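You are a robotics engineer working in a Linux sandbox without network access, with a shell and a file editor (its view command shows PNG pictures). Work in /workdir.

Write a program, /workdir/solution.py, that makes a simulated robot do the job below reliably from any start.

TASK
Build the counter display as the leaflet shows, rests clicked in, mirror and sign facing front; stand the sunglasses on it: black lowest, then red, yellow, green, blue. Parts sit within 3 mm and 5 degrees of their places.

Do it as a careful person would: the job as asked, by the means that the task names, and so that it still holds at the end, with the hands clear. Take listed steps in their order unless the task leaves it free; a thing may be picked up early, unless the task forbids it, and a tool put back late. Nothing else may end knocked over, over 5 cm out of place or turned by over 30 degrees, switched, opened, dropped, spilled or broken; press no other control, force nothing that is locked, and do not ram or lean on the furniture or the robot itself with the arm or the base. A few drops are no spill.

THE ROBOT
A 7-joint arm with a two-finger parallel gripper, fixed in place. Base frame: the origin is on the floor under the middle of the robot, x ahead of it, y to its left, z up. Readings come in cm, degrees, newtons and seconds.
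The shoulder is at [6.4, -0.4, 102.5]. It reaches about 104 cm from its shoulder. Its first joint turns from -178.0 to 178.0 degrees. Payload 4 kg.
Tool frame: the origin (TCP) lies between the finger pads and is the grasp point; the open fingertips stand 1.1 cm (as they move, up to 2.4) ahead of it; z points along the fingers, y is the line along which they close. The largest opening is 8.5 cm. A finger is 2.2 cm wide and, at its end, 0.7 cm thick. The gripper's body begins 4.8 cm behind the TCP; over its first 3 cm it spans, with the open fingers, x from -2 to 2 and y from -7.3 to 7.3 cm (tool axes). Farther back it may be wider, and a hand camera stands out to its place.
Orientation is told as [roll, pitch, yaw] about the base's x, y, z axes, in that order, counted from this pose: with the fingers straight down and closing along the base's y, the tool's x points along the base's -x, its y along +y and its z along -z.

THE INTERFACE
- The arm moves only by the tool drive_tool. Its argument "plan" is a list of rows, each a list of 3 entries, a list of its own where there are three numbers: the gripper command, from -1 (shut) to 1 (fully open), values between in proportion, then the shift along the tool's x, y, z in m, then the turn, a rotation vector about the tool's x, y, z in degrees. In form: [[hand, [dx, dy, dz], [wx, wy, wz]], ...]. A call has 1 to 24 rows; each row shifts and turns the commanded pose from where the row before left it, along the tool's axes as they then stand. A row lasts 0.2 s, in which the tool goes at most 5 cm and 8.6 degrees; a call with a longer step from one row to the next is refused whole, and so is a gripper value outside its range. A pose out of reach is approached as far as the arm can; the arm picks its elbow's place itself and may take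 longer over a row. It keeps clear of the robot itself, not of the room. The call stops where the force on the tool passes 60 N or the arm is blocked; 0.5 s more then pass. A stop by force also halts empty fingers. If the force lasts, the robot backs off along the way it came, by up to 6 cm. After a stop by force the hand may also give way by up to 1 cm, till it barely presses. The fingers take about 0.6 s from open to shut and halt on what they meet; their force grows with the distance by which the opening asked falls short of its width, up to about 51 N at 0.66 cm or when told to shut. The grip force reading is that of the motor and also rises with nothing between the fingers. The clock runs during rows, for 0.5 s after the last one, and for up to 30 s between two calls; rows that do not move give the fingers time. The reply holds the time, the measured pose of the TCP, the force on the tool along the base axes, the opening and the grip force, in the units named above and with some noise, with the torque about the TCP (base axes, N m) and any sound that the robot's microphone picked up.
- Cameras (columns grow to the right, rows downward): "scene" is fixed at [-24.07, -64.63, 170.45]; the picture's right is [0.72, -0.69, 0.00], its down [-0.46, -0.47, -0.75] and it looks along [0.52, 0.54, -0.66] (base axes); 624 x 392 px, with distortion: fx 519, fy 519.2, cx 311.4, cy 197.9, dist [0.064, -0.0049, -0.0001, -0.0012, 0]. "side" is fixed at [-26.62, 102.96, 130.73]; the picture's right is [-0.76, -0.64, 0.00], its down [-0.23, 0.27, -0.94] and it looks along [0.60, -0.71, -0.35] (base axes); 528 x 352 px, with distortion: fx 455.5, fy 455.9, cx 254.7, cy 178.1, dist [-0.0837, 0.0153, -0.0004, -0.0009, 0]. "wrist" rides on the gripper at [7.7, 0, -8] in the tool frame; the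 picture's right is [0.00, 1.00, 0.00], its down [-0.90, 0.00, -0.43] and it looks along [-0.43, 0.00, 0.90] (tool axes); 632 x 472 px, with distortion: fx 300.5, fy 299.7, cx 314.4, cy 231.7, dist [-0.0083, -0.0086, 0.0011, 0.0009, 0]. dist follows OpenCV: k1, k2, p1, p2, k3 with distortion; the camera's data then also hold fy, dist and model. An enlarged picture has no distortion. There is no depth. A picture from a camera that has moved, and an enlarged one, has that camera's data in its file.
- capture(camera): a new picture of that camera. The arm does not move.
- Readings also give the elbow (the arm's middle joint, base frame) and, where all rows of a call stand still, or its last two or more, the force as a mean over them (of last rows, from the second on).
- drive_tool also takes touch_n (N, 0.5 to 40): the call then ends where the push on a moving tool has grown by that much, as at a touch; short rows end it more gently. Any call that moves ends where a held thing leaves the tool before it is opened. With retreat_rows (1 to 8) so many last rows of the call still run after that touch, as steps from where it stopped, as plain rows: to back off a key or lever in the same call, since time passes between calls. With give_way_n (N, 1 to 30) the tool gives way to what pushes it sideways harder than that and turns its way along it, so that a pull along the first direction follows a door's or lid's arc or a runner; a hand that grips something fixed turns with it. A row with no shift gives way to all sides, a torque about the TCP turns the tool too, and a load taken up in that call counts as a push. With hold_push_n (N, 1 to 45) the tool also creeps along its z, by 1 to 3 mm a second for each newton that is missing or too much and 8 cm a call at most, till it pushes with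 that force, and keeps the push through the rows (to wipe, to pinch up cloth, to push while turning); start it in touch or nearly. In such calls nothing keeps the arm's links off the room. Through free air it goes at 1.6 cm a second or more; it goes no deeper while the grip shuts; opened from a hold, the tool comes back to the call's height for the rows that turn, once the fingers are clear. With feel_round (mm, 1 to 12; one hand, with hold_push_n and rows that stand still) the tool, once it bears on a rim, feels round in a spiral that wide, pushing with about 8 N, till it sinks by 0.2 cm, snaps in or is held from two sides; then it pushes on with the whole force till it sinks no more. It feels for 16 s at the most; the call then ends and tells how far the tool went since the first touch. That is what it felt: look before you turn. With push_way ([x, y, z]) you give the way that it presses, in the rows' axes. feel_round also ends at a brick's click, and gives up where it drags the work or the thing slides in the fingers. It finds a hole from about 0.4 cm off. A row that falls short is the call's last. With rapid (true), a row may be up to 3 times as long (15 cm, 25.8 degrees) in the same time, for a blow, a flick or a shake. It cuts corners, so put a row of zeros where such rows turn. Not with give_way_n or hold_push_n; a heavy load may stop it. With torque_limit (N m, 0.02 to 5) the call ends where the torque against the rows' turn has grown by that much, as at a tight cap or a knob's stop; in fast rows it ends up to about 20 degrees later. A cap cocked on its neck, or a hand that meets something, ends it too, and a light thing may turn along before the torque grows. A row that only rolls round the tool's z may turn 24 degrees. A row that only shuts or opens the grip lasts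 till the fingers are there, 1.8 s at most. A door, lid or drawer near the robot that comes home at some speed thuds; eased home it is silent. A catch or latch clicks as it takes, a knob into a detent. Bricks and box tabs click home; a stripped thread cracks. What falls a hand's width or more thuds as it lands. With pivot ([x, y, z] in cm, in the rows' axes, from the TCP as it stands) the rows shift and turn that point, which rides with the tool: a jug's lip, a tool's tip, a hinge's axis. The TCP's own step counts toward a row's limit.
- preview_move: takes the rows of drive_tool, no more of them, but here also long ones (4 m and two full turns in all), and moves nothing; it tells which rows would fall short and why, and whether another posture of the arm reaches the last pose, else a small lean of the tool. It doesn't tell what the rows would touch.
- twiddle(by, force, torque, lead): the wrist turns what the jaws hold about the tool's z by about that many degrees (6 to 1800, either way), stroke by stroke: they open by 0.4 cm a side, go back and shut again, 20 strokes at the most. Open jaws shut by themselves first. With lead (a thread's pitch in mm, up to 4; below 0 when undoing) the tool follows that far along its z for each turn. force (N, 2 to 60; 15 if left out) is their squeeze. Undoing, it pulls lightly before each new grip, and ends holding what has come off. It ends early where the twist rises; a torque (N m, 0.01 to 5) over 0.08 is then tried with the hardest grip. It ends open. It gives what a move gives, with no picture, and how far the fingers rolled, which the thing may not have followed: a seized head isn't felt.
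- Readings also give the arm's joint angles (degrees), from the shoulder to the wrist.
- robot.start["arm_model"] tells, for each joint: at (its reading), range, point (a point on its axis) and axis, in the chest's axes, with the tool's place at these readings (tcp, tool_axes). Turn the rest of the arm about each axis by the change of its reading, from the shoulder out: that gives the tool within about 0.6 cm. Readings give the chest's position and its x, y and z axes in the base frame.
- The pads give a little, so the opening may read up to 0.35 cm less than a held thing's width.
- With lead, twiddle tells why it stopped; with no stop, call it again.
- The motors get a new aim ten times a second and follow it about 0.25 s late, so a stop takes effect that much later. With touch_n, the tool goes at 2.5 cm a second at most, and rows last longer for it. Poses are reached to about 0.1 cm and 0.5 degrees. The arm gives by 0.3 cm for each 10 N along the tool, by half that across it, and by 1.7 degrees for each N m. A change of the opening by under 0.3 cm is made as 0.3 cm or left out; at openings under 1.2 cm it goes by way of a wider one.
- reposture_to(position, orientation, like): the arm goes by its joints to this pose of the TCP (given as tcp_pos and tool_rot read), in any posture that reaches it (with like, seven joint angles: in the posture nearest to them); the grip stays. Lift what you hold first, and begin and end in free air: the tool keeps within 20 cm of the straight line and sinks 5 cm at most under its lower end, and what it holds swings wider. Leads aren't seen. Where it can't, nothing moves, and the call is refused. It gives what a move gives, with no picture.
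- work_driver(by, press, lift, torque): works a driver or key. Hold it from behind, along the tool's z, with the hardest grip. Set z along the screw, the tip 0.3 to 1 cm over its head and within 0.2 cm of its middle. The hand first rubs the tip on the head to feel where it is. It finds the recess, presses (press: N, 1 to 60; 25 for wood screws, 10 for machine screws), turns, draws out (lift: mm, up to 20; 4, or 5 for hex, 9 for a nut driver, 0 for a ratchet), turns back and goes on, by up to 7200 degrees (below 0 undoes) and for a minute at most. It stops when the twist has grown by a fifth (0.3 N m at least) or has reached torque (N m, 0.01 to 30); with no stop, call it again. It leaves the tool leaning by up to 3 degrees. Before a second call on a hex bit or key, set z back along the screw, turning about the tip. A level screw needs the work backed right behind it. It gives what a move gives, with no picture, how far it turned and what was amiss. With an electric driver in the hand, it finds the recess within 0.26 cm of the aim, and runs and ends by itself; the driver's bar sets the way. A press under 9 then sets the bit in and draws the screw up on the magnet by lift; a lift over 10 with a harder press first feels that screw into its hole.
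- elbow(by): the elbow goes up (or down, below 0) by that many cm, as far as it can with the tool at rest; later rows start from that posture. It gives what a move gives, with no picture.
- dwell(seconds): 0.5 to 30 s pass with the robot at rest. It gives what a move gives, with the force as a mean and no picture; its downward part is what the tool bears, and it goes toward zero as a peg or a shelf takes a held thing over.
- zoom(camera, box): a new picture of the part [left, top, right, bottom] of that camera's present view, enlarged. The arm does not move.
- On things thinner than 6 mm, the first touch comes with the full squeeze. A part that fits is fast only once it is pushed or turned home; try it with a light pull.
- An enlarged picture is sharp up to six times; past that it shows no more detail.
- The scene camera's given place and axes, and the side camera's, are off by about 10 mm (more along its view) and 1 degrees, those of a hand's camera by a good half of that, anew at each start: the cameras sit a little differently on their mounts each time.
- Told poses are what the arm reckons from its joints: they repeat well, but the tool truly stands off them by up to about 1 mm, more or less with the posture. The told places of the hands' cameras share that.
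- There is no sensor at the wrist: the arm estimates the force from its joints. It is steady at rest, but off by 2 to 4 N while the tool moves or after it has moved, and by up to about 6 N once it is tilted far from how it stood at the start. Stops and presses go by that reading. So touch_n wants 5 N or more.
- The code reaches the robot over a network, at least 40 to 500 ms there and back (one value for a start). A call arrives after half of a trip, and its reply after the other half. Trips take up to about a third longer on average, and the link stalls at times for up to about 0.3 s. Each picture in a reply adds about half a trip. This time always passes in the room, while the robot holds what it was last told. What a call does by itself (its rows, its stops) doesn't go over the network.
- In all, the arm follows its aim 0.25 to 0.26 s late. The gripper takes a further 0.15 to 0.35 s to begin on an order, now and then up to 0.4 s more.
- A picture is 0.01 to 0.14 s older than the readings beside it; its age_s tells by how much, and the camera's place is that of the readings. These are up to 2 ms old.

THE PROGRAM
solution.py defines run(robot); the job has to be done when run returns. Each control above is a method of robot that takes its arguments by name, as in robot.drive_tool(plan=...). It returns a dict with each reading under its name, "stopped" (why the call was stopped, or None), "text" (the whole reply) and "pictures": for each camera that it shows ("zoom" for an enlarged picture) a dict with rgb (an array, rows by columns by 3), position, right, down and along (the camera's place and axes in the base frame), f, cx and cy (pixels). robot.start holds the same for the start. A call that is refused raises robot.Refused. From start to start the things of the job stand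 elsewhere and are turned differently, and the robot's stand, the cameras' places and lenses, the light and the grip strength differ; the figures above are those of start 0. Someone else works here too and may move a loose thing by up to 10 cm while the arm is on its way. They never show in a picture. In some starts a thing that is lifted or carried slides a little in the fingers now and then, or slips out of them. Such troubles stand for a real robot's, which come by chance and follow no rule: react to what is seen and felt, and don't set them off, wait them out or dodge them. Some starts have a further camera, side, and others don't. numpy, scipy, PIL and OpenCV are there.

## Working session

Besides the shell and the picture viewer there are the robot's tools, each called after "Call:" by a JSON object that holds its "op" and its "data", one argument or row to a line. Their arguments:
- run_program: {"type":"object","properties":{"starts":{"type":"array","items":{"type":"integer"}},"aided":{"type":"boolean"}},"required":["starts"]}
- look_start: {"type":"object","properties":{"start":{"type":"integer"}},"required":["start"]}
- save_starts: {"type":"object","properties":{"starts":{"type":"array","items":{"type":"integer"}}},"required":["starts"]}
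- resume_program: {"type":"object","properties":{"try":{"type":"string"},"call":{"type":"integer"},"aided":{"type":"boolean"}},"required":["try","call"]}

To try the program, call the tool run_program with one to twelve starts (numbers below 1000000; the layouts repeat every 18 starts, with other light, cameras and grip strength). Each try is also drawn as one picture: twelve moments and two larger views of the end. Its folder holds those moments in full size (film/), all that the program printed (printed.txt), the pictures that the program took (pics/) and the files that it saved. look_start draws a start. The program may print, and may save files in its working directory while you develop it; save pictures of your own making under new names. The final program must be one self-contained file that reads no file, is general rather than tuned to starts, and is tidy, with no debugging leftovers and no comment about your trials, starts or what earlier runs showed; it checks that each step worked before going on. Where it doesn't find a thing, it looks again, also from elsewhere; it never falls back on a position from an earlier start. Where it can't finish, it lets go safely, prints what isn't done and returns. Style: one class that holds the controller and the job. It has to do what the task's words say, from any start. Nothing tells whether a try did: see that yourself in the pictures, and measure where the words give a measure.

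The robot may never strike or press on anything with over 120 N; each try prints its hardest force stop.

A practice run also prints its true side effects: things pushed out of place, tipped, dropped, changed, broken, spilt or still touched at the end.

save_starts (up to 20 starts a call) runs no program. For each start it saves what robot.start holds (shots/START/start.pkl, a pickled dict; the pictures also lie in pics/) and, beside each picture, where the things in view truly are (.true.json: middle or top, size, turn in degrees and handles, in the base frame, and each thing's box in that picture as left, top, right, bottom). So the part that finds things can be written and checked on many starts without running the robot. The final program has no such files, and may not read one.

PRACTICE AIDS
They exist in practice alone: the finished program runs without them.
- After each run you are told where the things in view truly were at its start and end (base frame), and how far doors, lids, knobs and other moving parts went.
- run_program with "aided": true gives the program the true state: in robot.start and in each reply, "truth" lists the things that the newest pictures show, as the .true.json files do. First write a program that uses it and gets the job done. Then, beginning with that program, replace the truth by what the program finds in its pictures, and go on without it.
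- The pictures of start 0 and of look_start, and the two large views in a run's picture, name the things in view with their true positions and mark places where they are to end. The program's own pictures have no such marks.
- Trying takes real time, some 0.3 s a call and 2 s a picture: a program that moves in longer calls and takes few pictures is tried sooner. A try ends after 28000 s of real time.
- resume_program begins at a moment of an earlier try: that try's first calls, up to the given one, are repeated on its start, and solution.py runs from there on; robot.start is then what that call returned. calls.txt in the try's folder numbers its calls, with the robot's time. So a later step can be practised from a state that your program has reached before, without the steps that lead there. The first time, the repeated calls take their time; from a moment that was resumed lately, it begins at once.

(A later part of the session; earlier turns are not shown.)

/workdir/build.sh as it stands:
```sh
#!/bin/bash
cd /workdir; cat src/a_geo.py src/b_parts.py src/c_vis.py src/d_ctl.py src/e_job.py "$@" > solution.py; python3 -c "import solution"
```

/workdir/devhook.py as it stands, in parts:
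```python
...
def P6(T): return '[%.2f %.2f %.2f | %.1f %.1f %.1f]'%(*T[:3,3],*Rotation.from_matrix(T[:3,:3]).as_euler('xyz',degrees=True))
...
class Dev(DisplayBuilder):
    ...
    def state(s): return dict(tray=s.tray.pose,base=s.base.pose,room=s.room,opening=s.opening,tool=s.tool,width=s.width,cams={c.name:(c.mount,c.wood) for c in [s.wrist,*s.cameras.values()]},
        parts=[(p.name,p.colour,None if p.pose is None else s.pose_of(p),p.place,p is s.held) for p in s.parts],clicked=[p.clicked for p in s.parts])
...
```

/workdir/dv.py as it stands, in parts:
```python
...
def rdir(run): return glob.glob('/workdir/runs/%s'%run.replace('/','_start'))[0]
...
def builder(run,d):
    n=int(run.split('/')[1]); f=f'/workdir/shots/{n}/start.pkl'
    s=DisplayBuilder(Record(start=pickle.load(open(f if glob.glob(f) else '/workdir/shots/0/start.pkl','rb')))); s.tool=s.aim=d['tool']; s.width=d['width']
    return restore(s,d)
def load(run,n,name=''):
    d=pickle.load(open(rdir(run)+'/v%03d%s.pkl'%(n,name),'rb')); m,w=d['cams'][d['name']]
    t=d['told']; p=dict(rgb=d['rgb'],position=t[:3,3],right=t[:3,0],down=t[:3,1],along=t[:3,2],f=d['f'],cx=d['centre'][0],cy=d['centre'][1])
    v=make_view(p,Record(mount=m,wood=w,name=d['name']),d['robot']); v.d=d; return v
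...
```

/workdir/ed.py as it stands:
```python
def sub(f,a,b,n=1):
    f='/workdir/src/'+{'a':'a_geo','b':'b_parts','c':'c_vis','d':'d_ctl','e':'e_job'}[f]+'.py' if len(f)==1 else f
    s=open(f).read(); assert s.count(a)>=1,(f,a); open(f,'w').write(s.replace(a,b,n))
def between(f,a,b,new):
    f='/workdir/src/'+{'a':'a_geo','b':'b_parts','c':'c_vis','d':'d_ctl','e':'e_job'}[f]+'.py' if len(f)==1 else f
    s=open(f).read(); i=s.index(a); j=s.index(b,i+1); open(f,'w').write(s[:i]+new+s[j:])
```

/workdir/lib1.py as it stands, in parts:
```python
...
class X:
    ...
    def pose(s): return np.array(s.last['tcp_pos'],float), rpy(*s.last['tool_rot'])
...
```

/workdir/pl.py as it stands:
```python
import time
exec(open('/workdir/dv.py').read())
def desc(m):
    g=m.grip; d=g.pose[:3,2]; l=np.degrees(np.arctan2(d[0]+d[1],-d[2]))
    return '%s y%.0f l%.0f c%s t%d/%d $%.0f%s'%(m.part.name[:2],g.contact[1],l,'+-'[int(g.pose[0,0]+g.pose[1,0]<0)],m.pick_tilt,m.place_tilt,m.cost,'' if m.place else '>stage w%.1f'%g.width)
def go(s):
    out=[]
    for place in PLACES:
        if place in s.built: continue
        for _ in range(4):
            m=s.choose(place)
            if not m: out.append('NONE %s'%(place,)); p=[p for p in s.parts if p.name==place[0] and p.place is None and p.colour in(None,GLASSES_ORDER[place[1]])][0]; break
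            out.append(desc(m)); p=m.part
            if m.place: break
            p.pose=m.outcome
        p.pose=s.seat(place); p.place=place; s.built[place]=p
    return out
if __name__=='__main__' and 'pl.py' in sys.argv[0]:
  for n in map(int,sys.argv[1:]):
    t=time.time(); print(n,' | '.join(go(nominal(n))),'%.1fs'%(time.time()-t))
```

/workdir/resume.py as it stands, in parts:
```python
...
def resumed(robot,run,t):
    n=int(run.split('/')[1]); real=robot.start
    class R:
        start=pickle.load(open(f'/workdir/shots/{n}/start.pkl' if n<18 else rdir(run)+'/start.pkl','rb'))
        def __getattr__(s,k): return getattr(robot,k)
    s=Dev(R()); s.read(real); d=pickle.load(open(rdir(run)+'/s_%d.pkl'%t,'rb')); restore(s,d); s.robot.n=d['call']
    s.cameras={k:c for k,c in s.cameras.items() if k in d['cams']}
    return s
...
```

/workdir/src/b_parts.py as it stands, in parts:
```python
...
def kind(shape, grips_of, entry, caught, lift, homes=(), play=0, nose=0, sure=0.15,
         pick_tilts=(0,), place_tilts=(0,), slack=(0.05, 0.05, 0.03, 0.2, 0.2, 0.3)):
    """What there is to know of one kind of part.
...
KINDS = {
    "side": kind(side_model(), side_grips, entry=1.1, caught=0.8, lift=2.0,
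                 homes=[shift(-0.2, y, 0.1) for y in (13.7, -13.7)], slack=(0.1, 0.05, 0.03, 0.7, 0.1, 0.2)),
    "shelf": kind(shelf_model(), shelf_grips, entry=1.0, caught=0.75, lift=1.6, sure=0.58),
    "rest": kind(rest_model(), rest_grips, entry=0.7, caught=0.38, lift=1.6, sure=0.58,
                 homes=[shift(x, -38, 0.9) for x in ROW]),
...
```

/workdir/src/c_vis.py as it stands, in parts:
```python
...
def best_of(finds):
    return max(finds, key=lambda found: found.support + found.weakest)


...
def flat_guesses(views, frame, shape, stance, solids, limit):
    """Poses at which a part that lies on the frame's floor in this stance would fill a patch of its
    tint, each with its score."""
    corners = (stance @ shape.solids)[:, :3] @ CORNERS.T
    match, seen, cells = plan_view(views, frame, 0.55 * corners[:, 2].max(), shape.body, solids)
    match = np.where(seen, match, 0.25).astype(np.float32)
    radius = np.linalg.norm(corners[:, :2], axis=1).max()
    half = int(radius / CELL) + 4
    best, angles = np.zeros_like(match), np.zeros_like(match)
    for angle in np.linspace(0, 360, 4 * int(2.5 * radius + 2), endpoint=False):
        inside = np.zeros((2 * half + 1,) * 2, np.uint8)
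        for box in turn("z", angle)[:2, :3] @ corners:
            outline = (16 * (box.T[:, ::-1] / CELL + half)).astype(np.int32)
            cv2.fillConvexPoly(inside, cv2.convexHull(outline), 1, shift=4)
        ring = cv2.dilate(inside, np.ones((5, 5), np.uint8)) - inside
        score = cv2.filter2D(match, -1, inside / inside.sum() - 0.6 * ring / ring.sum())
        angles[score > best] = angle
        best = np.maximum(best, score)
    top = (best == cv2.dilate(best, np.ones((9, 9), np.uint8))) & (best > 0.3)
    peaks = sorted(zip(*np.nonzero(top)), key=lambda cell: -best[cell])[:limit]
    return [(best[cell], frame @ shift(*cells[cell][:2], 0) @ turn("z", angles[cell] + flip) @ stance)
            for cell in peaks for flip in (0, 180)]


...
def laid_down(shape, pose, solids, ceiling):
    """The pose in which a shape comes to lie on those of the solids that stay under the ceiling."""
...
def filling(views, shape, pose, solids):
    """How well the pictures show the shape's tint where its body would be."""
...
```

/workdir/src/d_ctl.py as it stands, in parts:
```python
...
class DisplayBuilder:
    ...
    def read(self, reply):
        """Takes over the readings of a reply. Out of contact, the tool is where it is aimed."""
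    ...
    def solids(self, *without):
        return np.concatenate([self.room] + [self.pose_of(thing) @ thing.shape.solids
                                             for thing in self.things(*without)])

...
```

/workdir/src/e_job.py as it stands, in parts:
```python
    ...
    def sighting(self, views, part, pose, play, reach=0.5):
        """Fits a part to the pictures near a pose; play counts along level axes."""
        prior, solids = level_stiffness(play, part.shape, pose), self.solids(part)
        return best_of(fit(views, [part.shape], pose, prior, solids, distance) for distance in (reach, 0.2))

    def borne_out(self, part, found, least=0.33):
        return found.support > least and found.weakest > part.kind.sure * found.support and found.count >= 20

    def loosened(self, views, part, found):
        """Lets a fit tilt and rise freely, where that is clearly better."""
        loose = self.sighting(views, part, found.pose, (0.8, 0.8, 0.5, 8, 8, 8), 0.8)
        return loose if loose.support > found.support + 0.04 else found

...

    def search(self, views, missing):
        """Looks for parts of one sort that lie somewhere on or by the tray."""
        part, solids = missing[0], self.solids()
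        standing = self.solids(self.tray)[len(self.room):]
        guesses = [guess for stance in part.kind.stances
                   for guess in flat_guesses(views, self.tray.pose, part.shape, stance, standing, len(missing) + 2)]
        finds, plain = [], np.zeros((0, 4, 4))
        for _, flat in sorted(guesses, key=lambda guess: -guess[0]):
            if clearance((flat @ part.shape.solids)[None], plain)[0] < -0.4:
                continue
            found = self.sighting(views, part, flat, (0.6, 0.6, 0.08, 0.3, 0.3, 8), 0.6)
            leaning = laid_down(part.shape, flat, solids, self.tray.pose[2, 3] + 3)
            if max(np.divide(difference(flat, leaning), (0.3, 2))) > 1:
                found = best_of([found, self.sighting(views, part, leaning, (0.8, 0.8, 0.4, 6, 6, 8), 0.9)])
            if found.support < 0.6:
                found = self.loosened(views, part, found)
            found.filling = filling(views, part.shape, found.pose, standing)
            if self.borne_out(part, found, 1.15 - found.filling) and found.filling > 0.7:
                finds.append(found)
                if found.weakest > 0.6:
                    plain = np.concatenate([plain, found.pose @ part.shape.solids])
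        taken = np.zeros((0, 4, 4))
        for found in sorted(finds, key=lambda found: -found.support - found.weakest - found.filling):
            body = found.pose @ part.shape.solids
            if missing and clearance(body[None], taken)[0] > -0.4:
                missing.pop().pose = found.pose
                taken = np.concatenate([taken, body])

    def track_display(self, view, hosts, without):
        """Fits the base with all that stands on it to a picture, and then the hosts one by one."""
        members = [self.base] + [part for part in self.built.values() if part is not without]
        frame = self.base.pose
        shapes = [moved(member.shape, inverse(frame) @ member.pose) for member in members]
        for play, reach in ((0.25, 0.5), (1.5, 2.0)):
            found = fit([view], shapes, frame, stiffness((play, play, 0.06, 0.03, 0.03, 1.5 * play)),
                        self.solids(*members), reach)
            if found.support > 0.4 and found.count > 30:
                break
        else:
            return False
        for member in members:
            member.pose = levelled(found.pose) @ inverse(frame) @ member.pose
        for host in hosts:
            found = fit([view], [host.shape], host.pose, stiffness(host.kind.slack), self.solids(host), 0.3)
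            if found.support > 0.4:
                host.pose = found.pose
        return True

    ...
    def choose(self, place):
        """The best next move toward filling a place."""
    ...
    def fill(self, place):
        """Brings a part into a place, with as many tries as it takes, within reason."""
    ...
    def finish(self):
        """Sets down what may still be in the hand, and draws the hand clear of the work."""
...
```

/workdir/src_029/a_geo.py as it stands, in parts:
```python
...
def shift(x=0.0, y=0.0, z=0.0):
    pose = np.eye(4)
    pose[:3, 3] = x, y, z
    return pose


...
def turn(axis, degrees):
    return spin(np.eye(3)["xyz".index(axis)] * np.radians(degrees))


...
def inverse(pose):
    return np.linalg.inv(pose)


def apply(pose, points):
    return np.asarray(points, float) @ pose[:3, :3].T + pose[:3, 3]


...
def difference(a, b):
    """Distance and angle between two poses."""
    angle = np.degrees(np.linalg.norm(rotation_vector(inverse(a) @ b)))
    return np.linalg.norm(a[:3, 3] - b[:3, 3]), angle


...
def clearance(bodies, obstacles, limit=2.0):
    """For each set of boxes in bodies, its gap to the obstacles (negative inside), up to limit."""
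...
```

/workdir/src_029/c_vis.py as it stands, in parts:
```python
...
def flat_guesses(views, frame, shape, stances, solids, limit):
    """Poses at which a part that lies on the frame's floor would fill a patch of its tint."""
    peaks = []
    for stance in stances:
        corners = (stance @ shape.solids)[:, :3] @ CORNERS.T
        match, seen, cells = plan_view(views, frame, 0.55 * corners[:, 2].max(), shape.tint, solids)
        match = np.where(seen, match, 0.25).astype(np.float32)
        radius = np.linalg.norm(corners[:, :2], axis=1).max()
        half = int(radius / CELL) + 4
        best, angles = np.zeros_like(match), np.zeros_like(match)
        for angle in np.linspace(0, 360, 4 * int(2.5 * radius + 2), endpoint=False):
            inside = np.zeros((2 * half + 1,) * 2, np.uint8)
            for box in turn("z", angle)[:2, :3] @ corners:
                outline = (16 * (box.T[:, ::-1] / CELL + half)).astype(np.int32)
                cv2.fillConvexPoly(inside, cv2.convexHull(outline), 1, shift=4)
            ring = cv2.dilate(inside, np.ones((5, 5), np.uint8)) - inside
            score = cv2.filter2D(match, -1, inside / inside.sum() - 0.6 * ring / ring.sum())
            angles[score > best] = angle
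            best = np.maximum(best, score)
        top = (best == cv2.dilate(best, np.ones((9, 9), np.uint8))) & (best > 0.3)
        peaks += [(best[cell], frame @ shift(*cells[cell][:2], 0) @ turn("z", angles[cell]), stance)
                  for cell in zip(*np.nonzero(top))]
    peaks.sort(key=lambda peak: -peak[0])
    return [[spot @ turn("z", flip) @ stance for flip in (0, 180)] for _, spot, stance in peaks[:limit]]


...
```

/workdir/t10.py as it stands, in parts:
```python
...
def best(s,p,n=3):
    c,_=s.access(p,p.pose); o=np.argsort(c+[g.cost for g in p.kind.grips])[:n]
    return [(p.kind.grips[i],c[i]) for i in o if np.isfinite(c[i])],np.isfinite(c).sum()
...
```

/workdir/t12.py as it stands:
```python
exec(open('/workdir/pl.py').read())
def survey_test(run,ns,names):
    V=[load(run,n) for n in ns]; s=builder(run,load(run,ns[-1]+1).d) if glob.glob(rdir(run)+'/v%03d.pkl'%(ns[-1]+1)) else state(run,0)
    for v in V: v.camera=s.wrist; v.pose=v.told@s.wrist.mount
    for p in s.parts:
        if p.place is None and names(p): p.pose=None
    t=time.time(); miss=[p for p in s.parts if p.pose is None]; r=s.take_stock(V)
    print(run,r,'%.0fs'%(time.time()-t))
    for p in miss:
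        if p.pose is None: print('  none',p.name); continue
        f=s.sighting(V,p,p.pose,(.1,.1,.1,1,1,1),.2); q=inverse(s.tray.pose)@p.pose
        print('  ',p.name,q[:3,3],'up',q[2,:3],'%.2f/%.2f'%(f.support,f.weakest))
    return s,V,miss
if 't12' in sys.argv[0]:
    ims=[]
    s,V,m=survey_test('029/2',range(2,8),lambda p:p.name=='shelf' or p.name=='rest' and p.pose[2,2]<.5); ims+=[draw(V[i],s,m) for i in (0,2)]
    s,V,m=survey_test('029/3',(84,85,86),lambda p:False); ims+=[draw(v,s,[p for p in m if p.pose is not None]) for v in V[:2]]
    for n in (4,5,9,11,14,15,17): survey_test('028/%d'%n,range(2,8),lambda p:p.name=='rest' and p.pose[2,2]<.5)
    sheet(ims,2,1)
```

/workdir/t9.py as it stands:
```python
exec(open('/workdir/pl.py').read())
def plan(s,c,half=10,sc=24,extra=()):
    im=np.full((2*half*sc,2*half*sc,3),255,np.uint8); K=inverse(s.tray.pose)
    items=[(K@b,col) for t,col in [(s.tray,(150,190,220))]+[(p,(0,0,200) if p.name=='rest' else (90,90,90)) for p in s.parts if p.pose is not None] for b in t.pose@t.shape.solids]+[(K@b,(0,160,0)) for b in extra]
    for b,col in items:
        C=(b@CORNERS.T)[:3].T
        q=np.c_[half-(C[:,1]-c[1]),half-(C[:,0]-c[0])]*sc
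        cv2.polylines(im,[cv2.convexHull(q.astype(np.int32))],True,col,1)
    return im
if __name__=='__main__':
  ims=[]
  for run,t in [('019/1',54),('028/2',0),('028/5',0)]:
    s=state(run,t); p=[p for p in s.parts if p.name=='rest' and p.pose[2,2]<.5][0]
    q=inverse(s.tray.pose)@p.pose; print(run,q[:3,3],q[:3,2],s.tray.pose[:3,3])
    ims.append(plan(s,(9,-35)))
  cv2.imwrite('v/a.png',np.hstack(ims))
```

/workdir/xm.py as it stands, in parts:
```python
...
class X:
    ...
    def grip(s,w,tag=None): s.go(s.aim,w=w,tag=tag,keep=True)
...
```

```bash
cd /workdir && cat > t13.py <<'E'
exec(open('/workdir/pl.py').read())
def table(run,ns,name):
    V=[load(run,n) for n in ns]; s=builder(run,load(run,ns[-1]+1).d) if glob.glob(rdir(run)+'/v%03d.pkl'%(ns[-1]+1)) else state(run,0)
    for v in V: v.camera=s.wrist; v.pose=v.told@s.wrist.mount
    ps=[p for p in s.parts if p.name==name]; true=[p.pose for p in ps]
    for p in ps: p.pose=None
    part=ps[0]; standing=s.solids(s.tray)[len(s.room):]
    rows=[]
    for k,stance in enumerate(part.kind.stances):
        for sc,flat in flat_guesses(V,s.tray.pose,part.shape,stance,standing,7):
            f=s.sighting(V,part,flat,(0.6,0.6,0.08,0.3,0.3,8),0.6)
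            fl=filling(V,part.shape,f.pose,standing); q=inverse(s.tray.pose)@f.pose
            rows.append((round(q[0,3]/3),k,'%.2f'%sc,q[:3,3],q[2,:3],q[0,:3].round(),'%.2f/%.2f n%d sum%.0f fill %.2f'%(f.support,f.weakest,f.count,f.support*f.count,fl)))
    for r in sorted(rows,key=lambda r:r[:2]): print(*r)
print([st[2,:3] for st in KINDS['shelf'].stances])
table('029/2',range(2,8),'shelf')
E
python3 t13.py
```

```text
[array([0., 0., 1.]), array([-1.,  0.,  0.]), array([1., 0., 0.]), array([-0.21,  0.  , -0.98])]
-6 1 0.63 [-16.69  28.12   1.54] [-1. -0. -0.] [-0.  0.  1.] 0.41/0.32 n377 sum153 fill 0.90
-6 2 0.63 [-16.66  28.09   1.52] [ 1.  0. -0.] [0. 0. 1.] 0.31/0.25 n375 sum114 fill 0.92
-5 0 0.77 [-15.56  28.13  -0.03] [ 0. -0.  1.] [ 1. -0. -0.] 0.73/0.73 n337 sum247 fill 0.94
-5 0 0.77 [-15.54  28.12   0.01] [0. 0. 1.] [-1.  0.  0.] 0.57/0.53 n418 sum237 fill 0.95
-5 1 0.63 [-15.73  27.97   1.54] [-1.  0. -0.] [ 0. -0. -1.] 0.29/0.08 n357 sum105 fill 0.89
-5 1 0.55 [-14.03  28.53   1.5 ] [-1. -0.  0.] [-0.  0. -1.] 0.39/0.28 n355 sum137 fill 0.94
-5 1 0.55 [-14.95  28.54   1.47] [-1.  0.  0.] [ 0. -0.  1.] 0.41/0.25 n373 sum152 fill 0.93
-5 2 0.63 [-15.81  27.69   1.5 ] [ 1. -0.  0.] [ 0. -0. -1.] 0.38/0.21 n316 sum121 fill 0.92
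-5 2 0.55 [-14.02  28.53   1.48] [ 1. -0.  0.] [ 0. -0. -1.] 0.44/0.31 n317 sum141 fill 0.95
-5 2 0.55 [-14.97  28.55   1.53] [ 1. -0. -0.] [0. 0. 1.] 0.52/0.30 n371 sum192 fill 0.92
-5 3 0.80 [-15.77  28.09   1.19] [-0.21  0.   -0.98] [-1. -0.  0.] 0.55/0.53 n318 sum174 fill 0.92
-5 3 0.80 [-15.39  28.07   1.2 ] [-0.21  0.   -0.98] [ 1.  0. -0.] 0.52/0.48 n291 sum150 fill 0.92
-4 0 0.37 [-12.46  29.12  -0.01] [-0. -0.  1.] [-1. -1. -0.] 0.18/0.16 n422 sum76 fill 0.67
-4 0 0.37 [-12.34  29.01   0.  ] [-0.  0.  1.] [ 1.  0. -0.] 0.20/0.19 n360 sum72 fill 0.68
-4 1 0.64 [-11.01  27.64   1.54] [-1. -0. -0.] [-0. -0.  1.] 0.46/0.28 n396 sum181 fill 0.94
-4 2 0.64 [-11.    27.65   1.5 ] [ 1.  0. -0.] [0. 0. 1.] 0.34/0.26 n359 sum121 fill 0.94
-4 3 0.37 [-12.57  29.16   1.2 ] [-0.21 -0.   -0.98] [-1.  0.  0.] 0.17/0.16 n317 sum55 fill 0.67
-4 3 0.37 [-12.33  29.02   1.2 ] [-0.21 -0.   -0.98] [ 1. -0. -0.] 0.17/0.14 n288 sum48 fill 0.67
-4 3 0.37 [-12.89  27.03   1.2 ] [-0.21  0.   -0.98] [-1. -1.  0.] 0.19/0.18 n323 sum61 fill 0.67
-4 3 0.37 [-12.6   27.16   1.21] [-0.21 -0.   -0.98] [ 1.  1. -0.] 0.18/0.15 n298 sum53 fill 0.69
-3 0 0.84 [-9.55 28.12  0.  ] [ 0. -0.  1.] [ 1. -0. -0.] 0.66/0.60 n395 sum262 fill 1.00
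-3 0 0.84 [-9.56 28.12 -0.02] [-0.  0.  1.] [-1.  0. -0.] 0.57/0.54 n395 sum226 fill 1.00
-3 1 0.64 [-10.05  27.65   1.55] [-1.  0.  0.] [-0.  0. -1.] 0.28/0.22 n332 sum94 fill 0.91
-3 1 0.57 [-7.99 28.02  1.49] [-1.  0. -0.] [ 0. -0. -1.] 0.41/0.23 n336 sum138 fill 0.99
-3 1 0.57 [-8.85 27.78  1.45] [-1.  0. -0.] [-0.  0.  1.] 0.41/0.30 n289 sum120 fill 0.97
-3 2 0.64 [-9.73 27.6   1.5 ] [ 1. -0. -0.] [-0.  0. -1.] 0.37/0.25 n330 sum123 fill 0.97
-3 2 0.57 [-8.34 27.6   1.55] [ 1. -0. -0.] [-0.  0. -1.] 0.38/0.24 n334 sum127 fill 1.00
-3 2 0.57 [-8.95 27.59  1.51] [ 1. -0. -0.] [0. 0. 1.] 0.36/0.22 n332 sum119 fill 0.98
-3 3 0.86 [-9.65 28.08  1.27] [-0.21  0.   -0.98] [-1. -0.  0.] 0.62/0.49 n325 sum200 fill 0.99
-3 3 0.86 [-9.35 28.05  1.13] [-0.21 -0.   -0.98] [ 1. -0. -0.] 0.54/0.49 n295 sum159 fill 0.99
-2 0 0.36 [-6.82 27.07  0.01] [ 0. -0.  1.] [-1.  0.  0.] 0.20/0.18 n397 sum78 fill 0.68
-2 0 0.36 [-6.71 27.08 -0.  ] [ 0. -0.  1.] [ 1. -0. -0.] 0.21/0.19 n397 sum84 fill 0.67
-2 1 0.58 [-5.23 28.76  1.55] [-1.  0.  0.] [0. 0. 1.] 0.35/0.27 n375 sum132 fill 0.87
-2 2 0.58 [-4.83 28.67  1.41] [1. 0. 0.] [-0.  0.  1.] 0.38/0.26 n230 sum87 fill 0.99
-1 0 0.88 [-3.52 28.13  0.07] [-0.  0.  1.] [ 1. -0.  0.] 0.73/0.58 n402 sum292 fill 0.91
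-1 0 0.88 [-3.47 28.13  0.04] [ 0. -0.  1.] [-1.  0.  0.] 0.69/0.55 n404 sum279 fill 0.90
-1 1 0.58 [-4.07 28.66  1.43] [-1. -0.  0.] [-0.  0. -1.] 0.40/0.17 n293 sum116 fill 0.95
-1 2 0.58 [-3.51 28.65  1.47] [1. 0. 0.] [ 0. -0. -1.] 0.39/0.29 n309 sum122 fill 0.96
-1 3 0.86 [-3.49 28.15  1.17] [-0.21  0.   -0.98] [ 1.  0. -0.] 0.66/0.61 n300 sum198 fill 0.92
-1 3 0.86 [-3.71 28.11  1.2 ] [-0.21 -0.   -0.98] [-1. -0.  0.] 0.57/0.33 n301 sum173 fill 0.91
1 0 0.87 [ 2.47 28.13  0.03] [-0.  0.  1.] [1. 0. 0.] 0.80/0.75 n413 sum332 fill 0.94
1 0 0.87 [ 2.46 28.13 -0.01] [ 0. -0.  1.] [-1. -0.  0.] 0.74/0.64 n416 sum306 fill 0.94
1 1 0.57 [ 2.55 27.61  1.5 ] [-1. -0. -0.] [-0. -0.  1.] 0.31/0.10 n299 sum93 fill 0.95
1 1 0.57 [ 3.37 27.63  1.5 ] [-1.  0. -0.] [ 0.  0. -1.] 0.26/0.24 n414 sum109 fill 0.96
1 2 0.57 [ 2.39 27.65  1.36] [1. 0. 0.] [-0.  0.  1.] 0.34/0.24 n235 sum79 fill 0.99
1 2 0.57 [ 3.73 27.63  1.48] [ 1. -0.  0.] [ 0. -0. -1.] 0.32/0.23 n268 sum87 fill 0.88
1 3 0.86 [ 2.63 28.03  1.35] [-0.21 -0.   -0.98] [ 1. -0. -0.] 0.64/0.51 n335 sum213 fill 0.94
1 3 0.86 [ 2.34 28.09  1.22] [-0.21  0.   -0.98] [-1. -0.  0.] 0.63/0.50 n308 sum194 fill 0.93
3 0 0.88 [ 8.48 28.13  0.07] [ 0. -0.  1.] [ 1.  0. -0.] 0.83/0.81 n457 sum381 fill 1.00
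3 0 0.88 [ 8.45 28.13  0.05] [-0.  0.  1.] [-1. -0. -0.] 0.73/0.65 n393 sum285 fill 0.99
3 1 0.61 [ 9.67 28.16  1.38] [-1.  0. -0.] [ 0. -0. -1.] 0.35/0.25 n357 sum125 fill 0.89
3 1 0.61 [ 8.77 27.64  1.39] [-1. -0.  0.] [0. 0. 1.] 0.33/0.16 n267 sum87 fill 0.85
3 2 0.61 [ 9.67 28.15  1.35] [1. 0. 0.] [ 0.  0. -1.] 0.42/0.32 n292 sum122 fill 0.89
3 2 0.61 [ 8.7  27.63  1.45] [ 1.  0. -0.] [ 0. -0.  1.] 0.41/0.17 n233 sum97 fill 0.89
3 3 0.90 [ 8.67 28.09  1.22] [-0.22  0.   -0.98] [ 1. -0. -0.] 0.66/0.61 n343 sum225 fill 0.99
3 3 0.90 [ 8.4  28.13  1.12] [-0.21 -0.   -0.98] [-1. -0.  0.] 0.74/0.60 n316 sum233 fill 1.00
```

View /workdir/v/a.png

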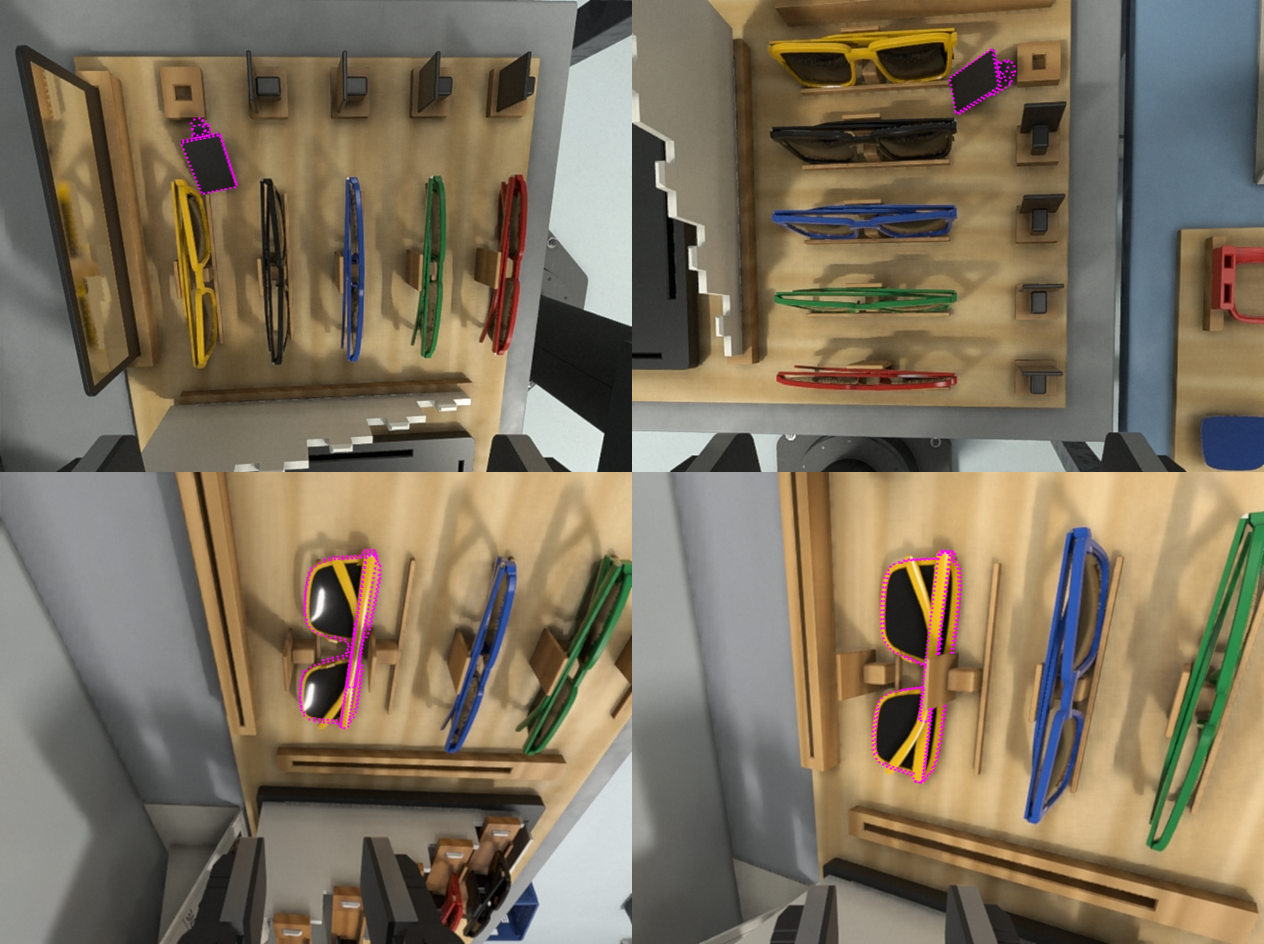

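```bash
cd /workdir && cat > /tmp/e.py <<'E'
from ed import *
between('e','    def search(self','    def track_display','''    def search(self, views, missing):
        """Looks for parts of one sort that lie somewhere on or by the tray."""
        def merit(found):
            return found.support + found.weakest + found.filling

        def free(pose, of):
            return all(clearance((pose @ shape.solids)[None], other.pose @ shape.solids)[0] > -0.4 for other in of)

        part, shape, solids = missing[0], missing[0].shape, self.solids()
        standing = self.solids(self.tray)[len(self.room):]
        guesses = [guess for stance in part.kind.stances
                   for guess in flat_guesses(views, self.tray.pose, shape, stance, standing, len(missing) + 2)]
        finds = [self.sighting(views, part, flat, (0.6, 0.6, 0.08, 0.3, 0.3, 8), 0.6) for flat in guesses]
        plain = [found for found in finds if found.weakest > 0.55]
        for flat, found in zip(guesses, list(finds)):
            if free(flat, plain):
                leaning = laid_down(shape, flat, solids, self.tray.pose[2, 3] + 3)
                if max(np.divide(difference(flat, leaning), (0.3, 2))) > 1:
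                    found = best_of([found, self.sighting(views, part, leaning, (0.8, 0.8, 0.4, 6, 6, 8), 0.9)])
                finds.append(self.loosened(views, part, found))
        for found in finds:
            found.filling = filling(views, shape, found.pose, standing)
        taken = []
        for found in sorted(finds, key=merit, reverse=True):
            if (missing and found.filling > 0.7 and self.borne_out(part, found, 1.15 - found.filling)
                    and free(found.pose, taken)):
                missing.pop().pose = found.pose
                taken.append(found)

''')
sub('c','''would fill a patch of its
    tint, each with its score."""''','''would fill a patch of its tint."""''')
sub('c','''    return [(best[cell], frame @ shift(*cells[cell][:2], 0) @ turn("z", angles[cell] + flip) @ stance)
''','''    return [frame @ shift(*cells[cell][:2], 0) @ turn("z", angles[cell] + flip) @ stance
''')
E
python3 /tmp/e.py; time python3 t12.py
```

```text
029/2 True 12s
   shelf [-3.52 28.13  0.07] up [-0.  0.  1.] 0.73/0.59
   shelf [-9.55 28.12  0.  ] up [ 0. -0.  1.] 0.66/0.60
   shelf [-15.56  28.13  -0.03] up [ 0. -0.  1.] 0.72/0.71
   shelf [ 2.47 28.13  0.03] up [-0.  0.  1.] 0.80/0.75
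   shelf [ 8.48 28.13  0.07] up [ 0. -0.  1.] 0.84/0.82
   rest [  7.91 -35.45   1.89] up [ 0.8   0.   -0.59] 0.77/0.71
029/3 True 5s
   glasses [  9.25 -25.34   1.27] up [ 0.99  0.01 -0.12] 0.59/0.51
028/4 True 6s
   rest [ -5.11 -34.6    0.99] up [ 1. -0.  0.] 0.84/0.83
028/5 True 6s
   rest [ 12.26 -37.64   0.98] up [ 1.  0. -0.] 0.85/0.83
028/9 True 6s
   rest [  5.22 -34.5    0.98] up [ 1. -0.  0.] 0.81/0.79
028/11 True 5s
   rest [-11.21 -39.44   0.97] up [ 1. -0. -0.] 0.82/0.82
028/14 True 6s
   rest [-13.81 -34.26   1.  ] up [ 1. -0.  0.] 0.83/0.80
028/15 True 6s
   rest [  5.8  -36.17   0.99] up [ 1. -0.  0.] 0.80/0.76
   rest [ -8.85 -34.58   0.99] up [ 1.  0. -0.] 0.83/0.80
028/17 True 6s
   rest [  6.06 -38.28   0.98] up [ 1. -0.  0.] 0.76/0.74
real	1m0.442s
user	0m59.431s
sys	0m0.571s
```

```bash
cd /workdir && cat t8.py; echo ------; cat t10.py; echo -----; cat t11.py
```

```text
exec(open('/workdir/pl.py').read())
for run,t in [('019/1',54)]+[('028/%d'%n,0) for n in (2,4,5,9,11,14,15,17,7,10)]:
    s=state(run,t); t0=time.time()
    print(run,' | '.join(x for x in go(s) if x[:2] in('re','NO') or (x[:2]=='sh' and run[4:] in ('7','10'))),'%.0fs'%(time.time()-t0))
------
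exec(open('/workdir/t9.py').read().split("if __name__=='__main__':\n  ims")[0])
def best(s,p,n=3):
    c,_=s.access(p,p.pose); o=np.argsort(c+[g.cost for g in p.kind.grips])[:n]
    return [(p.kind.grips[i],c[i]) for i in o if np.isfinite(c[i])],np.isfinite(c).sum()
def gd(g): return 'w%.1f+%.1f c%s d%s cam%s'%(g.width,g.spread,g.contact.round(1),g.pose[:3,2].round(2),g.pose[:3,0].round())
if __name__=='__main__':
  for run,t in [('019/1',54),('028/2',0),('028/5',0)]:
    s=state(run,t); p=[p for p in s.parts if p.name=='rest' and p.pose[2,2]<.5][0]
    t0=time.time(); out=go(s); print(run,[x for x in out if x[:2] in('re','NO')][4:],time.time()-t0)
    s=state(run,t); p=[p for p in s.parts if p.name=='rest' and p.pose[2,2]<.5][0]
    for q in s.parts:
        if q is not p and q.name in('rest','shelf','side'): q.pose=None
    B,n=best(s,p); print(n)
    for g,c in B: print('  ',gd(g),'%.1f'%c)
-----
exec(open('/workdir/t10.py').read().split("if __name__=='__main__':\n  for")[0])
rng=np.random.default_rng(1); ims=[]
for n in (1,13):
  s=nominal(n)
  for place in PLACES[:7]:
    p=[p for p in s.parts if p.name==place[0] and p.place is None][0]; p.pose=s.seat(place); p.place=place; s.built[place]=p
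  R=[p for p in s.parts if p.name=='rest']
  for p in R: p.pose=None
  p=R[0]; bad=0; tot=0
  while tot<150:
    k=rng.choice([0,1,2,3,4,4]); d=rng.uniform(-4,4,2)
    q=shift(-15+6*k+d[0],-38+d[1],0)@turn('z',rng.uniform(0,360))@shift(1,0,1)@turn('y',-90)
    if q[1,3]<-39.6 or q[0,3]<-16.5: continue
    p.pose=s.tray.pose@q
    if clearance((shift(0,0,.1)@p.pose@p.shape.solids)[None],s.solids(p))[0]<0.05: continue
    tot+=1; B,c=best(s,p)
    if not c:
        bad+=1; print(n,k,q[:2,3],q[:2,2]); ims.append(plan(s,(9,-35),8,16))
  print(n,bad,tot)
ims=ims[:18]; ims+=[ims[0]*0]*(-len(ims)%6)
cv2.imwrite('v/a.png',np.vstack([np.hstack(ims[i:i+6]) for i in range(0,len(ims),6)]))
```

```bash
cd /workdir && cat > t14.py <<'E'
exec(open('/workdir/t12.py').read().split("if 't12'")[0])
s,V,m=survey_test('029/2',range(2,8),lambda p:p.name=='shelf' or p.name=='rest' and p.pose[2,2]<.5)
t0=time.time(); print(' | '.join(go(s)),'%.0fs'%(time.time()-t0))
s,V,m=survey_test('029/3',(84,85,86),lambda p:False)
t0=time.time()
for _ in range(4):
    m=s.choose(('glasses',2))
    if not m: print(None); break
    print(desc(m),m.grip.contact,m.grip.width,m.grip.spread,'' if m.place else P6(inverse(s.tray.pose)@m.stage),'%.0fs'%(time.time()-t0))
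    if m.place: break
    m.part.pose=m.outcome
E
python3 t14.py; python3 t8.py
```

```text
029/2 True 12s
   shelf [-3.52 28.13  0.07] up [-0.  0.  1.] 0.73/0.59
   shelf [-9.55 28.12  0.  ] up [ 0. -0.  1.] 0.66/0.60
   shelf [-15.56  28.13  -0.03] up [ 0. -0.  1.] 0.72/0.71
   shelf [ 2.47 28.13  0.03] up [-0.  0.  1.] 0.80/0.75
   shelf [ 8.48 28.13  0.07] up [ 0. -0.  1.] 0.84/0.82
   rest [  7.91 -35.45   1.89] up [ 0.8   0.   -0.59] 0.77/0.71
si y0 l0 c- t0/0 $1 | si y0 l20 c- t0/0 $2 | sh y0 l0 c- t0/0 $0 | sh y0 l0 c- t0/0 $0 | sh y0 l0 c- t0/0 $0 | sh y0 l0 c- t0/0 $0 | sh y0 l0 c- t0/0 $0 | re y0 l0 c+ t0/0 $0 | re y0 l0 c+ t0/0 $0 | re y0 l0 c+ t0/0 $0 | re y0 l0 c+ t0/0 $0 | re y0 l-105 c+ t0/0 $47>stage w2.8 | re y0 l-45 c- t0/0 $19>stage w2.8 | re y0 l0 c+ t0/0 $0 | si y2 l-12 c+ t9/0 $10 | mi y-3 l0 c- t0/0 $1 | gl y-4 l0 c- t2/3 $0 | gl y-4 l0 c- t2/3 $0 | gl y-4 l0 c- t2/3 $0 | gl y-4 l0 c- t2/3 $0 | gl y-3 l0 c+ t2/7 $9 5s
029/3 True 5s
   glasses [  9.25 -25.34   1.27] up [ 0.99  0.01 -0.12] 0.59/0.51
gl y4 l-90 c- t2/0 $37>stage w4.8 [-0.39  3.6   2.41] 4.82396046264615 1.6 [17.20 -37.40 2.72 | -0.0 -89.5 0.0] 1s
gl y-4 l0 c- t2/0 $29>stage w1.3 [ 0.28 -4.2   3.75] 1.3 3.4 [-15.30 -25.20 0.00 | -0.0 4.0 0.0] 1s
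gl y-4 l0 c- t2/3 $0 [ 0.25 -3.6   3.75] 1.3 1.6  1s
019/1 re y0 l0 c+ t0/0 $0 | re y0 l0 c+ t0/0 $0 | re y0 l0 c+ t0/0 $0 | re y0 l0 c+ t0/0 $0 | re y0 l-65 c+ t0/0 $26>stage w2.8 | re y0 l0 c+ t0/0 $0 3s
028/2 re y0 l0 c+ t0/0 $0 | re y0 l0 c+ t0/0 $0 | re y0 l0 c+ t0/0 $0 | re y0 l0 c+ t0/0 $0 | re y0 l-78 c+ t0/0 $29>stage w2.8 | re y0 l0 c+ t0/0 $0 3s
028/4 re y0 l0 c- t0/0 $0 | re y0 l0 c+ t0/0 $0 | re y0 l0 c+ t0/0 $0 | re y0 l0 c+ t0/0 $0 | re y0 l-78 c- t0/0 $24>stage w2.8 | re y0 l0 c+ t0/0 $0 3s
028/5 re y0 l0 c+ t0/0 $0 | re y0 l0 c+ t0/0 $0 | re y0 l0 c+ t0/0 $0 | re y0 l0 c+ t0/0 $0 | re y0 l-65 c+ t0/0 $27>stage w2.8 | re y0 l0 c+ t0/0 $0 3s
028/9 re y0 l0 c+ t0/0 $0 | re y0 l0 c+ t0/0 $0 | re y0 l0 c+ t0/0 $0 | re y0 l0 c+ t0/0 $0 | re y0 l-70 c- t0/0 $21>stage w2.8 | re y0 l0 c+ t0/0 $0 3s
028/11 re y0 l0 c+ t0/0 $0 | re y0 l0 c+ t0/0 $0 | re y0 l0 c+ t0/0 $0 | re y0 l0 c+ t0/0 $2 | re y0 l-65 c+ t0/0 $22>stage w2.8 | re y0 l0 c+ t0/0 $0 3s
028/14 re y0 l0 c- t0/0 $0 | re y0 l0 c+ t0/0 $0 | re y0 l0 c+ t0/0 $0 | re y0 l0 c+ t0/0 $0 | re y0 l-78 c- t0/0 $24>stage w2.8 | re y0 l0 c+ t0/0 $0 3s
028/15 re y0 l0 c+ t0/0 $0 | re y0 l0 c+ t0/0 $0 | re y0 l0 c+ t0/0 $2 | re y0 l-65 c- t0/0 $22>stage w2.8 | re y0 l0 c+ t0/0 $0 | re y0 l-78 c- t0/0 $24>stage w2.8 | re y0 l0 c+ t0/0 $0 6s
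028/17 re y0 l0 c- t0/0 $0 | re y0 l0 c+ t0/0 $0 | re y0 l0 c+ t0/0 $0 | re y0 l0 c+ t0/0 $1 | re y0 l-78 c+ t0/0 $24>stage w2.8 | re y0 l0 c+ t0/0 $0 3s
028/7 sh y0 l0 c- t0/0 $0 | sh y0 l0 c- t0/0 $0 | sh y0 l0 c- t0/0 $0 | sh y0 l0 c- t0/0 $0 | sh y0 l0 c+ t0/0 $0 | re y0 l0 c- t0/0 $0 | re y0 l0 c- t0/0 $0 | re y0 l0 c- t0/0 $0 | re y0 l0 c- t0/0 $0 | re y0 l0 c- t0/0 $0 2s
028/10 sh y0 l0 c- t0/0 $0 | sh y0 l0 c- t0/0 $0 | sh y0 l0 c- t0/0 $0 | sh y0 l0 c- t0/0 $0 | sh y0 l0 c- t0/0 $0 | re y0 l0 c+ t0/0 $0 | re y0 l0 c+ t0/0 $0 | re y0 l0 c+ t0/0 $0 | re y0 l0 c+ t0/0 $0 | re y0 l0 c+ t0/0 $0 1s
```

```bash
cd /workdir && ls runs | tail -8; ls runs/029_start2 | grep -v "^v" | tr '\n' ' '; grep -n "MOVE" runs/029_start2/log.txt | tail -12 | cut -c1-150; sed -n 300,310p runs/029_start2/calls.txt | cut -c1-120; echo; ls runs/029_start3 | grep s_ | tr '\n' ' '; grep -n "MOVE" runs/029_start3/log.txt | tail -5 | cut -c1-150;  sed -n 470,490p runs/029_start3/calls.txt | cut -c1-120
```

```text
028_start7
028_start9
029_start1
029_start13
029_start2
029_start3
029_start5
029_start8
calls.txt film film.png log.txt moves.txt pics printed.txt s_139.pkl s_172.pkl s_202.pkl s_232.pkl s_265.pkl s_298.pkl s_333.pkl s_416.pkl s_469.pkl s_510.pkl s_527.pkl s_545.pkl s_553.pkl s_581.pkl s_600.pkl s_621.pkl s_655.pkl s_674.pkl s_69.pkl s_696.pkl s_98.pkl solution.py start.pkl 235:MOVE t416 c251 rest 2 from [-2.95 -38.10 0.92 | -0.0 -0.0 -0.3] grip 1.2 [-0.72  0.    0.85] dir [ 0.  0. -1.] cam [ 1. -0.  0.] tilts 0 0 cost 0.
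257:MOVE t469 c278 rest 3 from [3.05 -38.10 0.90 | -0.0 -0.0 -0.4] grip 1.2 [-0.72  0.    0.85] dir [ 0.  0. -1.] cam [ 1. -0.  0.] tilts 0 0 cost 0.0
279:MOVE t510 c307 rest 4 from [8.10 -35.54 1.00 | 136.8 -90.0 148.9] grip 2.8 [0.33 0.   0.7 ] dir [-0.98  0.   -0.21] cam [ 0. -0. -1.] tilts 0 0 co
287:MOVE t527 c316 rest 4 from [7.99 -35.35 0.98 | 132.1 -90.0 150.1] grip 2.8 [0.33 0.   0.7 ] dir [-0.98  0.   -0.21] cam [-0.  0.  1.] tilts 0 0 co
295:MOVE t545 c326 rest 4 from [8.01 -35.38 0.97 | 155.0 -89.9 126.6] grip 2.8 [0.33 0.   0.7 ] dir [-0.98  0.   -0.21] cam [ 0. -0. -1.] tilts 0 0 co
299:NO MOVE ('rest', 4)
307:MOVE t581 c342 rest 4 from [7.90 -35.08 0.99 | 154.9 -89.9 128.3] grip 2.8 [0.33 0.   0.7 ] dir [-0.98  0.   -0.21] cam [ 0. -0. -1.] tilts 0 0 co
315:MOVE t600 c353 rest 4 from [7.91 -35.07 0.98 | 137.0 -89.9 145.1] grip 2.8 [0.33 0.   0.7 ] dir [-0.98  0.   -0.21] cam [-0.  0.  1.] tilts 0 0 co
323:NO MOVE ('rest', 4)
331:MOVE t655 c379 rest 4 from [7.91 -35.08 0.99 | 145.8 -89.8 137.5] grip 2.8 [0.33 0.   0.7 ] dir [-0.98  0.   -0.21] cam [ 0. -0. -1.] tilts 0 0 co
339:MOVE t674 c390 rest 4 from [7.91 -35.09 0.99 | 140.5 -89.8 141.6] grip 2.8 [0.33 0.   0.7 ] dir [-0.98  0.   -0.21] cam [-0.  0.  1.] tilts 0 0 co
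347:NO MOVE ('rest', 4)
300 503.5 s drive_tool
301 504.6 s drive_tool
302 505.7 s drive_tool
303 507.2 s drive_tool
304 510.2 s drive_tool
305 510.4 s zoom
306 511.0 s zoom
307 511.3 s zoom
308 517.1 s drive_tool
309 517.3 s zoom
310 519.0 s drive_tool

s_118.pkl s_153.pkl s_174.pkl s_201.pkl s_229.pkl s_257.pkl s_289.pkl s_356.pkl s_411.pkl s_487.pkl s_528.pkl s_568.pkl s_603.pkl s_63.pkl s_654.pkl s_686.pkl s_717.pkl s_768.pkl s_799.pkl s_829.pkl s_90.pkl 371:MOVE t686 c447 glasses 1 from [-15.29 -25.18 0.04 | 0.0 3.8 -0.1] grip 1.3 [ 0.25 -3.6   3.75] dir [ 0.  0. -1.] cam [-0. -1.  0.] tilts 2 3 cost 
391:MOVE t717 c471 glasses 2 from [8.69 -25.21 0.03 | 0.1 3.8 0.3] grip 1.3 [ 0.25 -3.6   3.75] dir [ 0.  0. -1.] cam [-0. -1.  0.] tilts 2 3 cost 0.0
415:NO MOVE ('glasses', 2)
427:NO MOVE ('glasses', 2)
439:NO MOVE ('glasses', 2)
470 717.2 s zoom
471 717.3 s zoom
472 721.5 s drive_tool
473 721.6 s zoom
474 724.7 s drive_tool
475 726.3 s drive_tool
476 728.3 s drive_tool
477 729.9 s drive_tool
478 731.3 s drive_tool
479 732.7 s drive_tool
480 734.8 s drive_tool
481 734.9 s zoom
482 737.4 s drive_tool
483 737.5 s zoom
484 739.8 s drive_tool
485 741.6 s elbow
486 741.7 s zoom
487 744.4 s drive_tool
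488 744.6 s zoom
489 747.7 s drive_tool
490 747.8 s zoom
```

```bash
cd /workdir && sed -n 391,416p runs/029_start3/log.txt | cut -c1-170; cat > e1.py <<'E'
@guarded
def run(robot):
    s=resumed(robot,'029/2',510)
    for p in s.parts:
        if p.name=='rest' and p.place is None: p.pose=None; s.doubt=apply(s.tray.pose,(8,-35,0))
    print(s.fill(('rest',4)))
    s.finish()
E
./build.sh devhook.py resume.py e1.py; rm -f log.txt moves.txt
```

```text
MOVE t717 c471 glasses 2 from [8.69 -25.21 0.03 | 0.1 3.8 0.3] grip 1.3 [ 0.25 -3.6   3.75] dir [ 0.  0. -1.] cam [-0. -1.  0.] tilts 2 3 cost 0.0 
   v83 t722 c473 q [ -6  58  13  49 -11  76 -74] w 2.95
   seen glasses True 0.64/0.35 466 [0.17 0.01 0.02 | 0.1 -0.3 -0.7] TRUE[-0.3   0.08  0.03] y-90 t6
   picked True w 1.27 F [-1.2  0.6 -0.6]
   ! t729.9 [69.5, -11.38, 95.1] [-1.9, 1.0, 0.4] w 0.0 ['stopped in row 5: the held thing left the tool; the commanded pose is now t']
   v84 t735 c481 q [-22  49   4  45 -25  91 -66] w 3.0
   v85 t737 c483 q [  9  15  20 117 -31  19 -54] w 3.0
   v86 t742 c486 q [  25   40   17   71   14   66 -106] w 3.0
  stock not glasses False 0.05/0.01 39 [0.11 0.00 0.00 | 0.0 0.1 -0.5] 
  stock not glasses False 0.10/0.03 810 [-0.04 -0.10 0.01 | -0.0 -0.1 0.4] 
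  stock not glasses False 0.06/0.02 711 [0.09 0.10 0.01 | 0.1 -0.5 -1.4] 
STOCK False 3 v86
  stock glasses yellow None 
   v87 t744 c488 q [  4  38  13  56   1  90 -84] w 3.0
   v88 t748 c490 q [  45   36   12   56   11   89 -124] w 3.0
   v89 t752 c492 q [-78  13 -52 111  -6  44  31] w 3.0
   v90 t758 c495 q [ 41  38 -40  75  50  72 -88] w 3.0
   v91 t764 c498 q [ 29  53 -20  29   8  96  51] w 3.0
   v92 t768 c500 q [-19  20 -25  84  -6  67  87] w 3.0
  stock not glasses False 0.06/0.02 442 [0.09 0.06 0.00 | 0.0 0.0 -0.9] 
  stock not glasses False 0.12/0.03 1219 [-0.04 0.08 0.01 | -0.0 -0.2 0.5] 
  stock not glasses False 0.06/0.03 1114 [0.10 0.10 0.01 | 0.1 -0.5 -1.2] 
STOCK False 9 v92
  stock glasses yellow None 
NO MOVE ('glasses', 2)
   v93 t776 c503 q [  7  39  22  57  -5  90 -79] w 3.0
```

Call:
{"op": "resume_program", "data": {
  "try": "029_start2",
  "call": 304,
  "aided": true
}}

```text
start 2: the program ran to its end; ended at 683 s after 104 calls; force stops 0; side effects: none; picture: runs/030_start2/film.png
truly, at the start (base frame, cm): stepped side middle [50.1, 16.2, 84.3], turned -90.0 degrees; stepped side middle [50.1, -11.2, 84.3], turned -90.0 degrees; display shelf middle [34.8, 30.5, 75.6], turned -90.0 degrees; black display sunglasses middle [53.1, -22.7, 77.3], turned -90.0 degrees; display shelf middle [40.8, 30.5, 75.6], turned -90.0 degrees; red display sunglasses middle [35.1, -22.7, 77.3], turned -90.0 degrees; display shelf middle [46.8, 30.5, 75.6], turned -90.0 degrees; yellow display sunglasses middle [59.1, -22.7, 77.3], turned -90.0 degrees; display shelf middle [52.8, 30.5, 75.6], turned -90.0 degrees; green display sunglasses middle [41.1, -22.7, 77.3], turned -90.0 degrees; display shelf middle [58.8, 30.5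, 75.6], turned -90.0 degrees; blue display sunglasses middle [47.1, -22.7, 77.3], turned -90.0 degrees; display mirror middle [64.8, -26.0, 80.5], turned -90.0 degrees; name sign middle [64.8, 30.5, 76.7], turned -90.0 degrees; nose rest middle [35.3, -35.5, 77.6], turned -90.0 degrees; nose rest middle [41.3, -35.5, 77.6], turned -90.0 degrees
truly, at the end (base frame, cm): stepped side middle [51.1, 10.6, 84.7], turned -90.0 degrees; stepped side middle [51.1, -5.8, 84.7], turned -90.0 degrees; display shelf middle [50.1, 2.5, 84.4], turned -90.0 degrees; black display sunglasses middle [53.2, -22.7, 77.3], turned -90.0 degrees; display shelf middle [45.3, 2.5, 81.6], turned -90.0 degrees; red display sunglasses middle [35.2, -22.7, 77.3], turned -90.0 degrees; display shelf middle [40.5, 2.5, 78.8], turned -90.0 degrees; yellow display sunglasses middle [59.2, -22.6, 77.3], turned -90.0 degrees; display shelf middle [54.9, 2.5, 87.2], turned -90.0 degrees; green display sunglasses middle [41.2, -22.7, 77.3], turned -90.0 degrees; display shelf middle [59.7, 2.5, 90.0], turned -90.0 degrees; blue display sunglasses middle [47.2, -22.7, 77.3], turned -90.0 degrees; display mirror middle [64.8, -26.0, 80.5], turned -90.0 degrees; name sign middle [64.8, 30.5, 76.7], turned -90.0 degrees; nose rest middle [40.4, 2.5, 80.8], turned -90.0 degrees; nose rest middle [45.2, 2.5, 83.6], turned -90.0 degrees
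solution.py:1891: UserWarning: Gimbal lock detected. Setting third angle to zero since it is not possible to uniquely determine all angles.
  if m: log('MOVE t%.0f c%d'%(s.last['t'],s.robot.n),*place,'from',s.rel(m.part.pose),'grip',m.grip.width,m.grip.contact,'dir',m.grip.pose[:3,2],'cam',m.grip.pose[:3,0].round(),'tilts',m.pick_tilt,m.place_tilt,'cost %.1f'%m.cost,'' if m.place else 'stage '+s.rel(m.stage))
True
notes [] real 217
```

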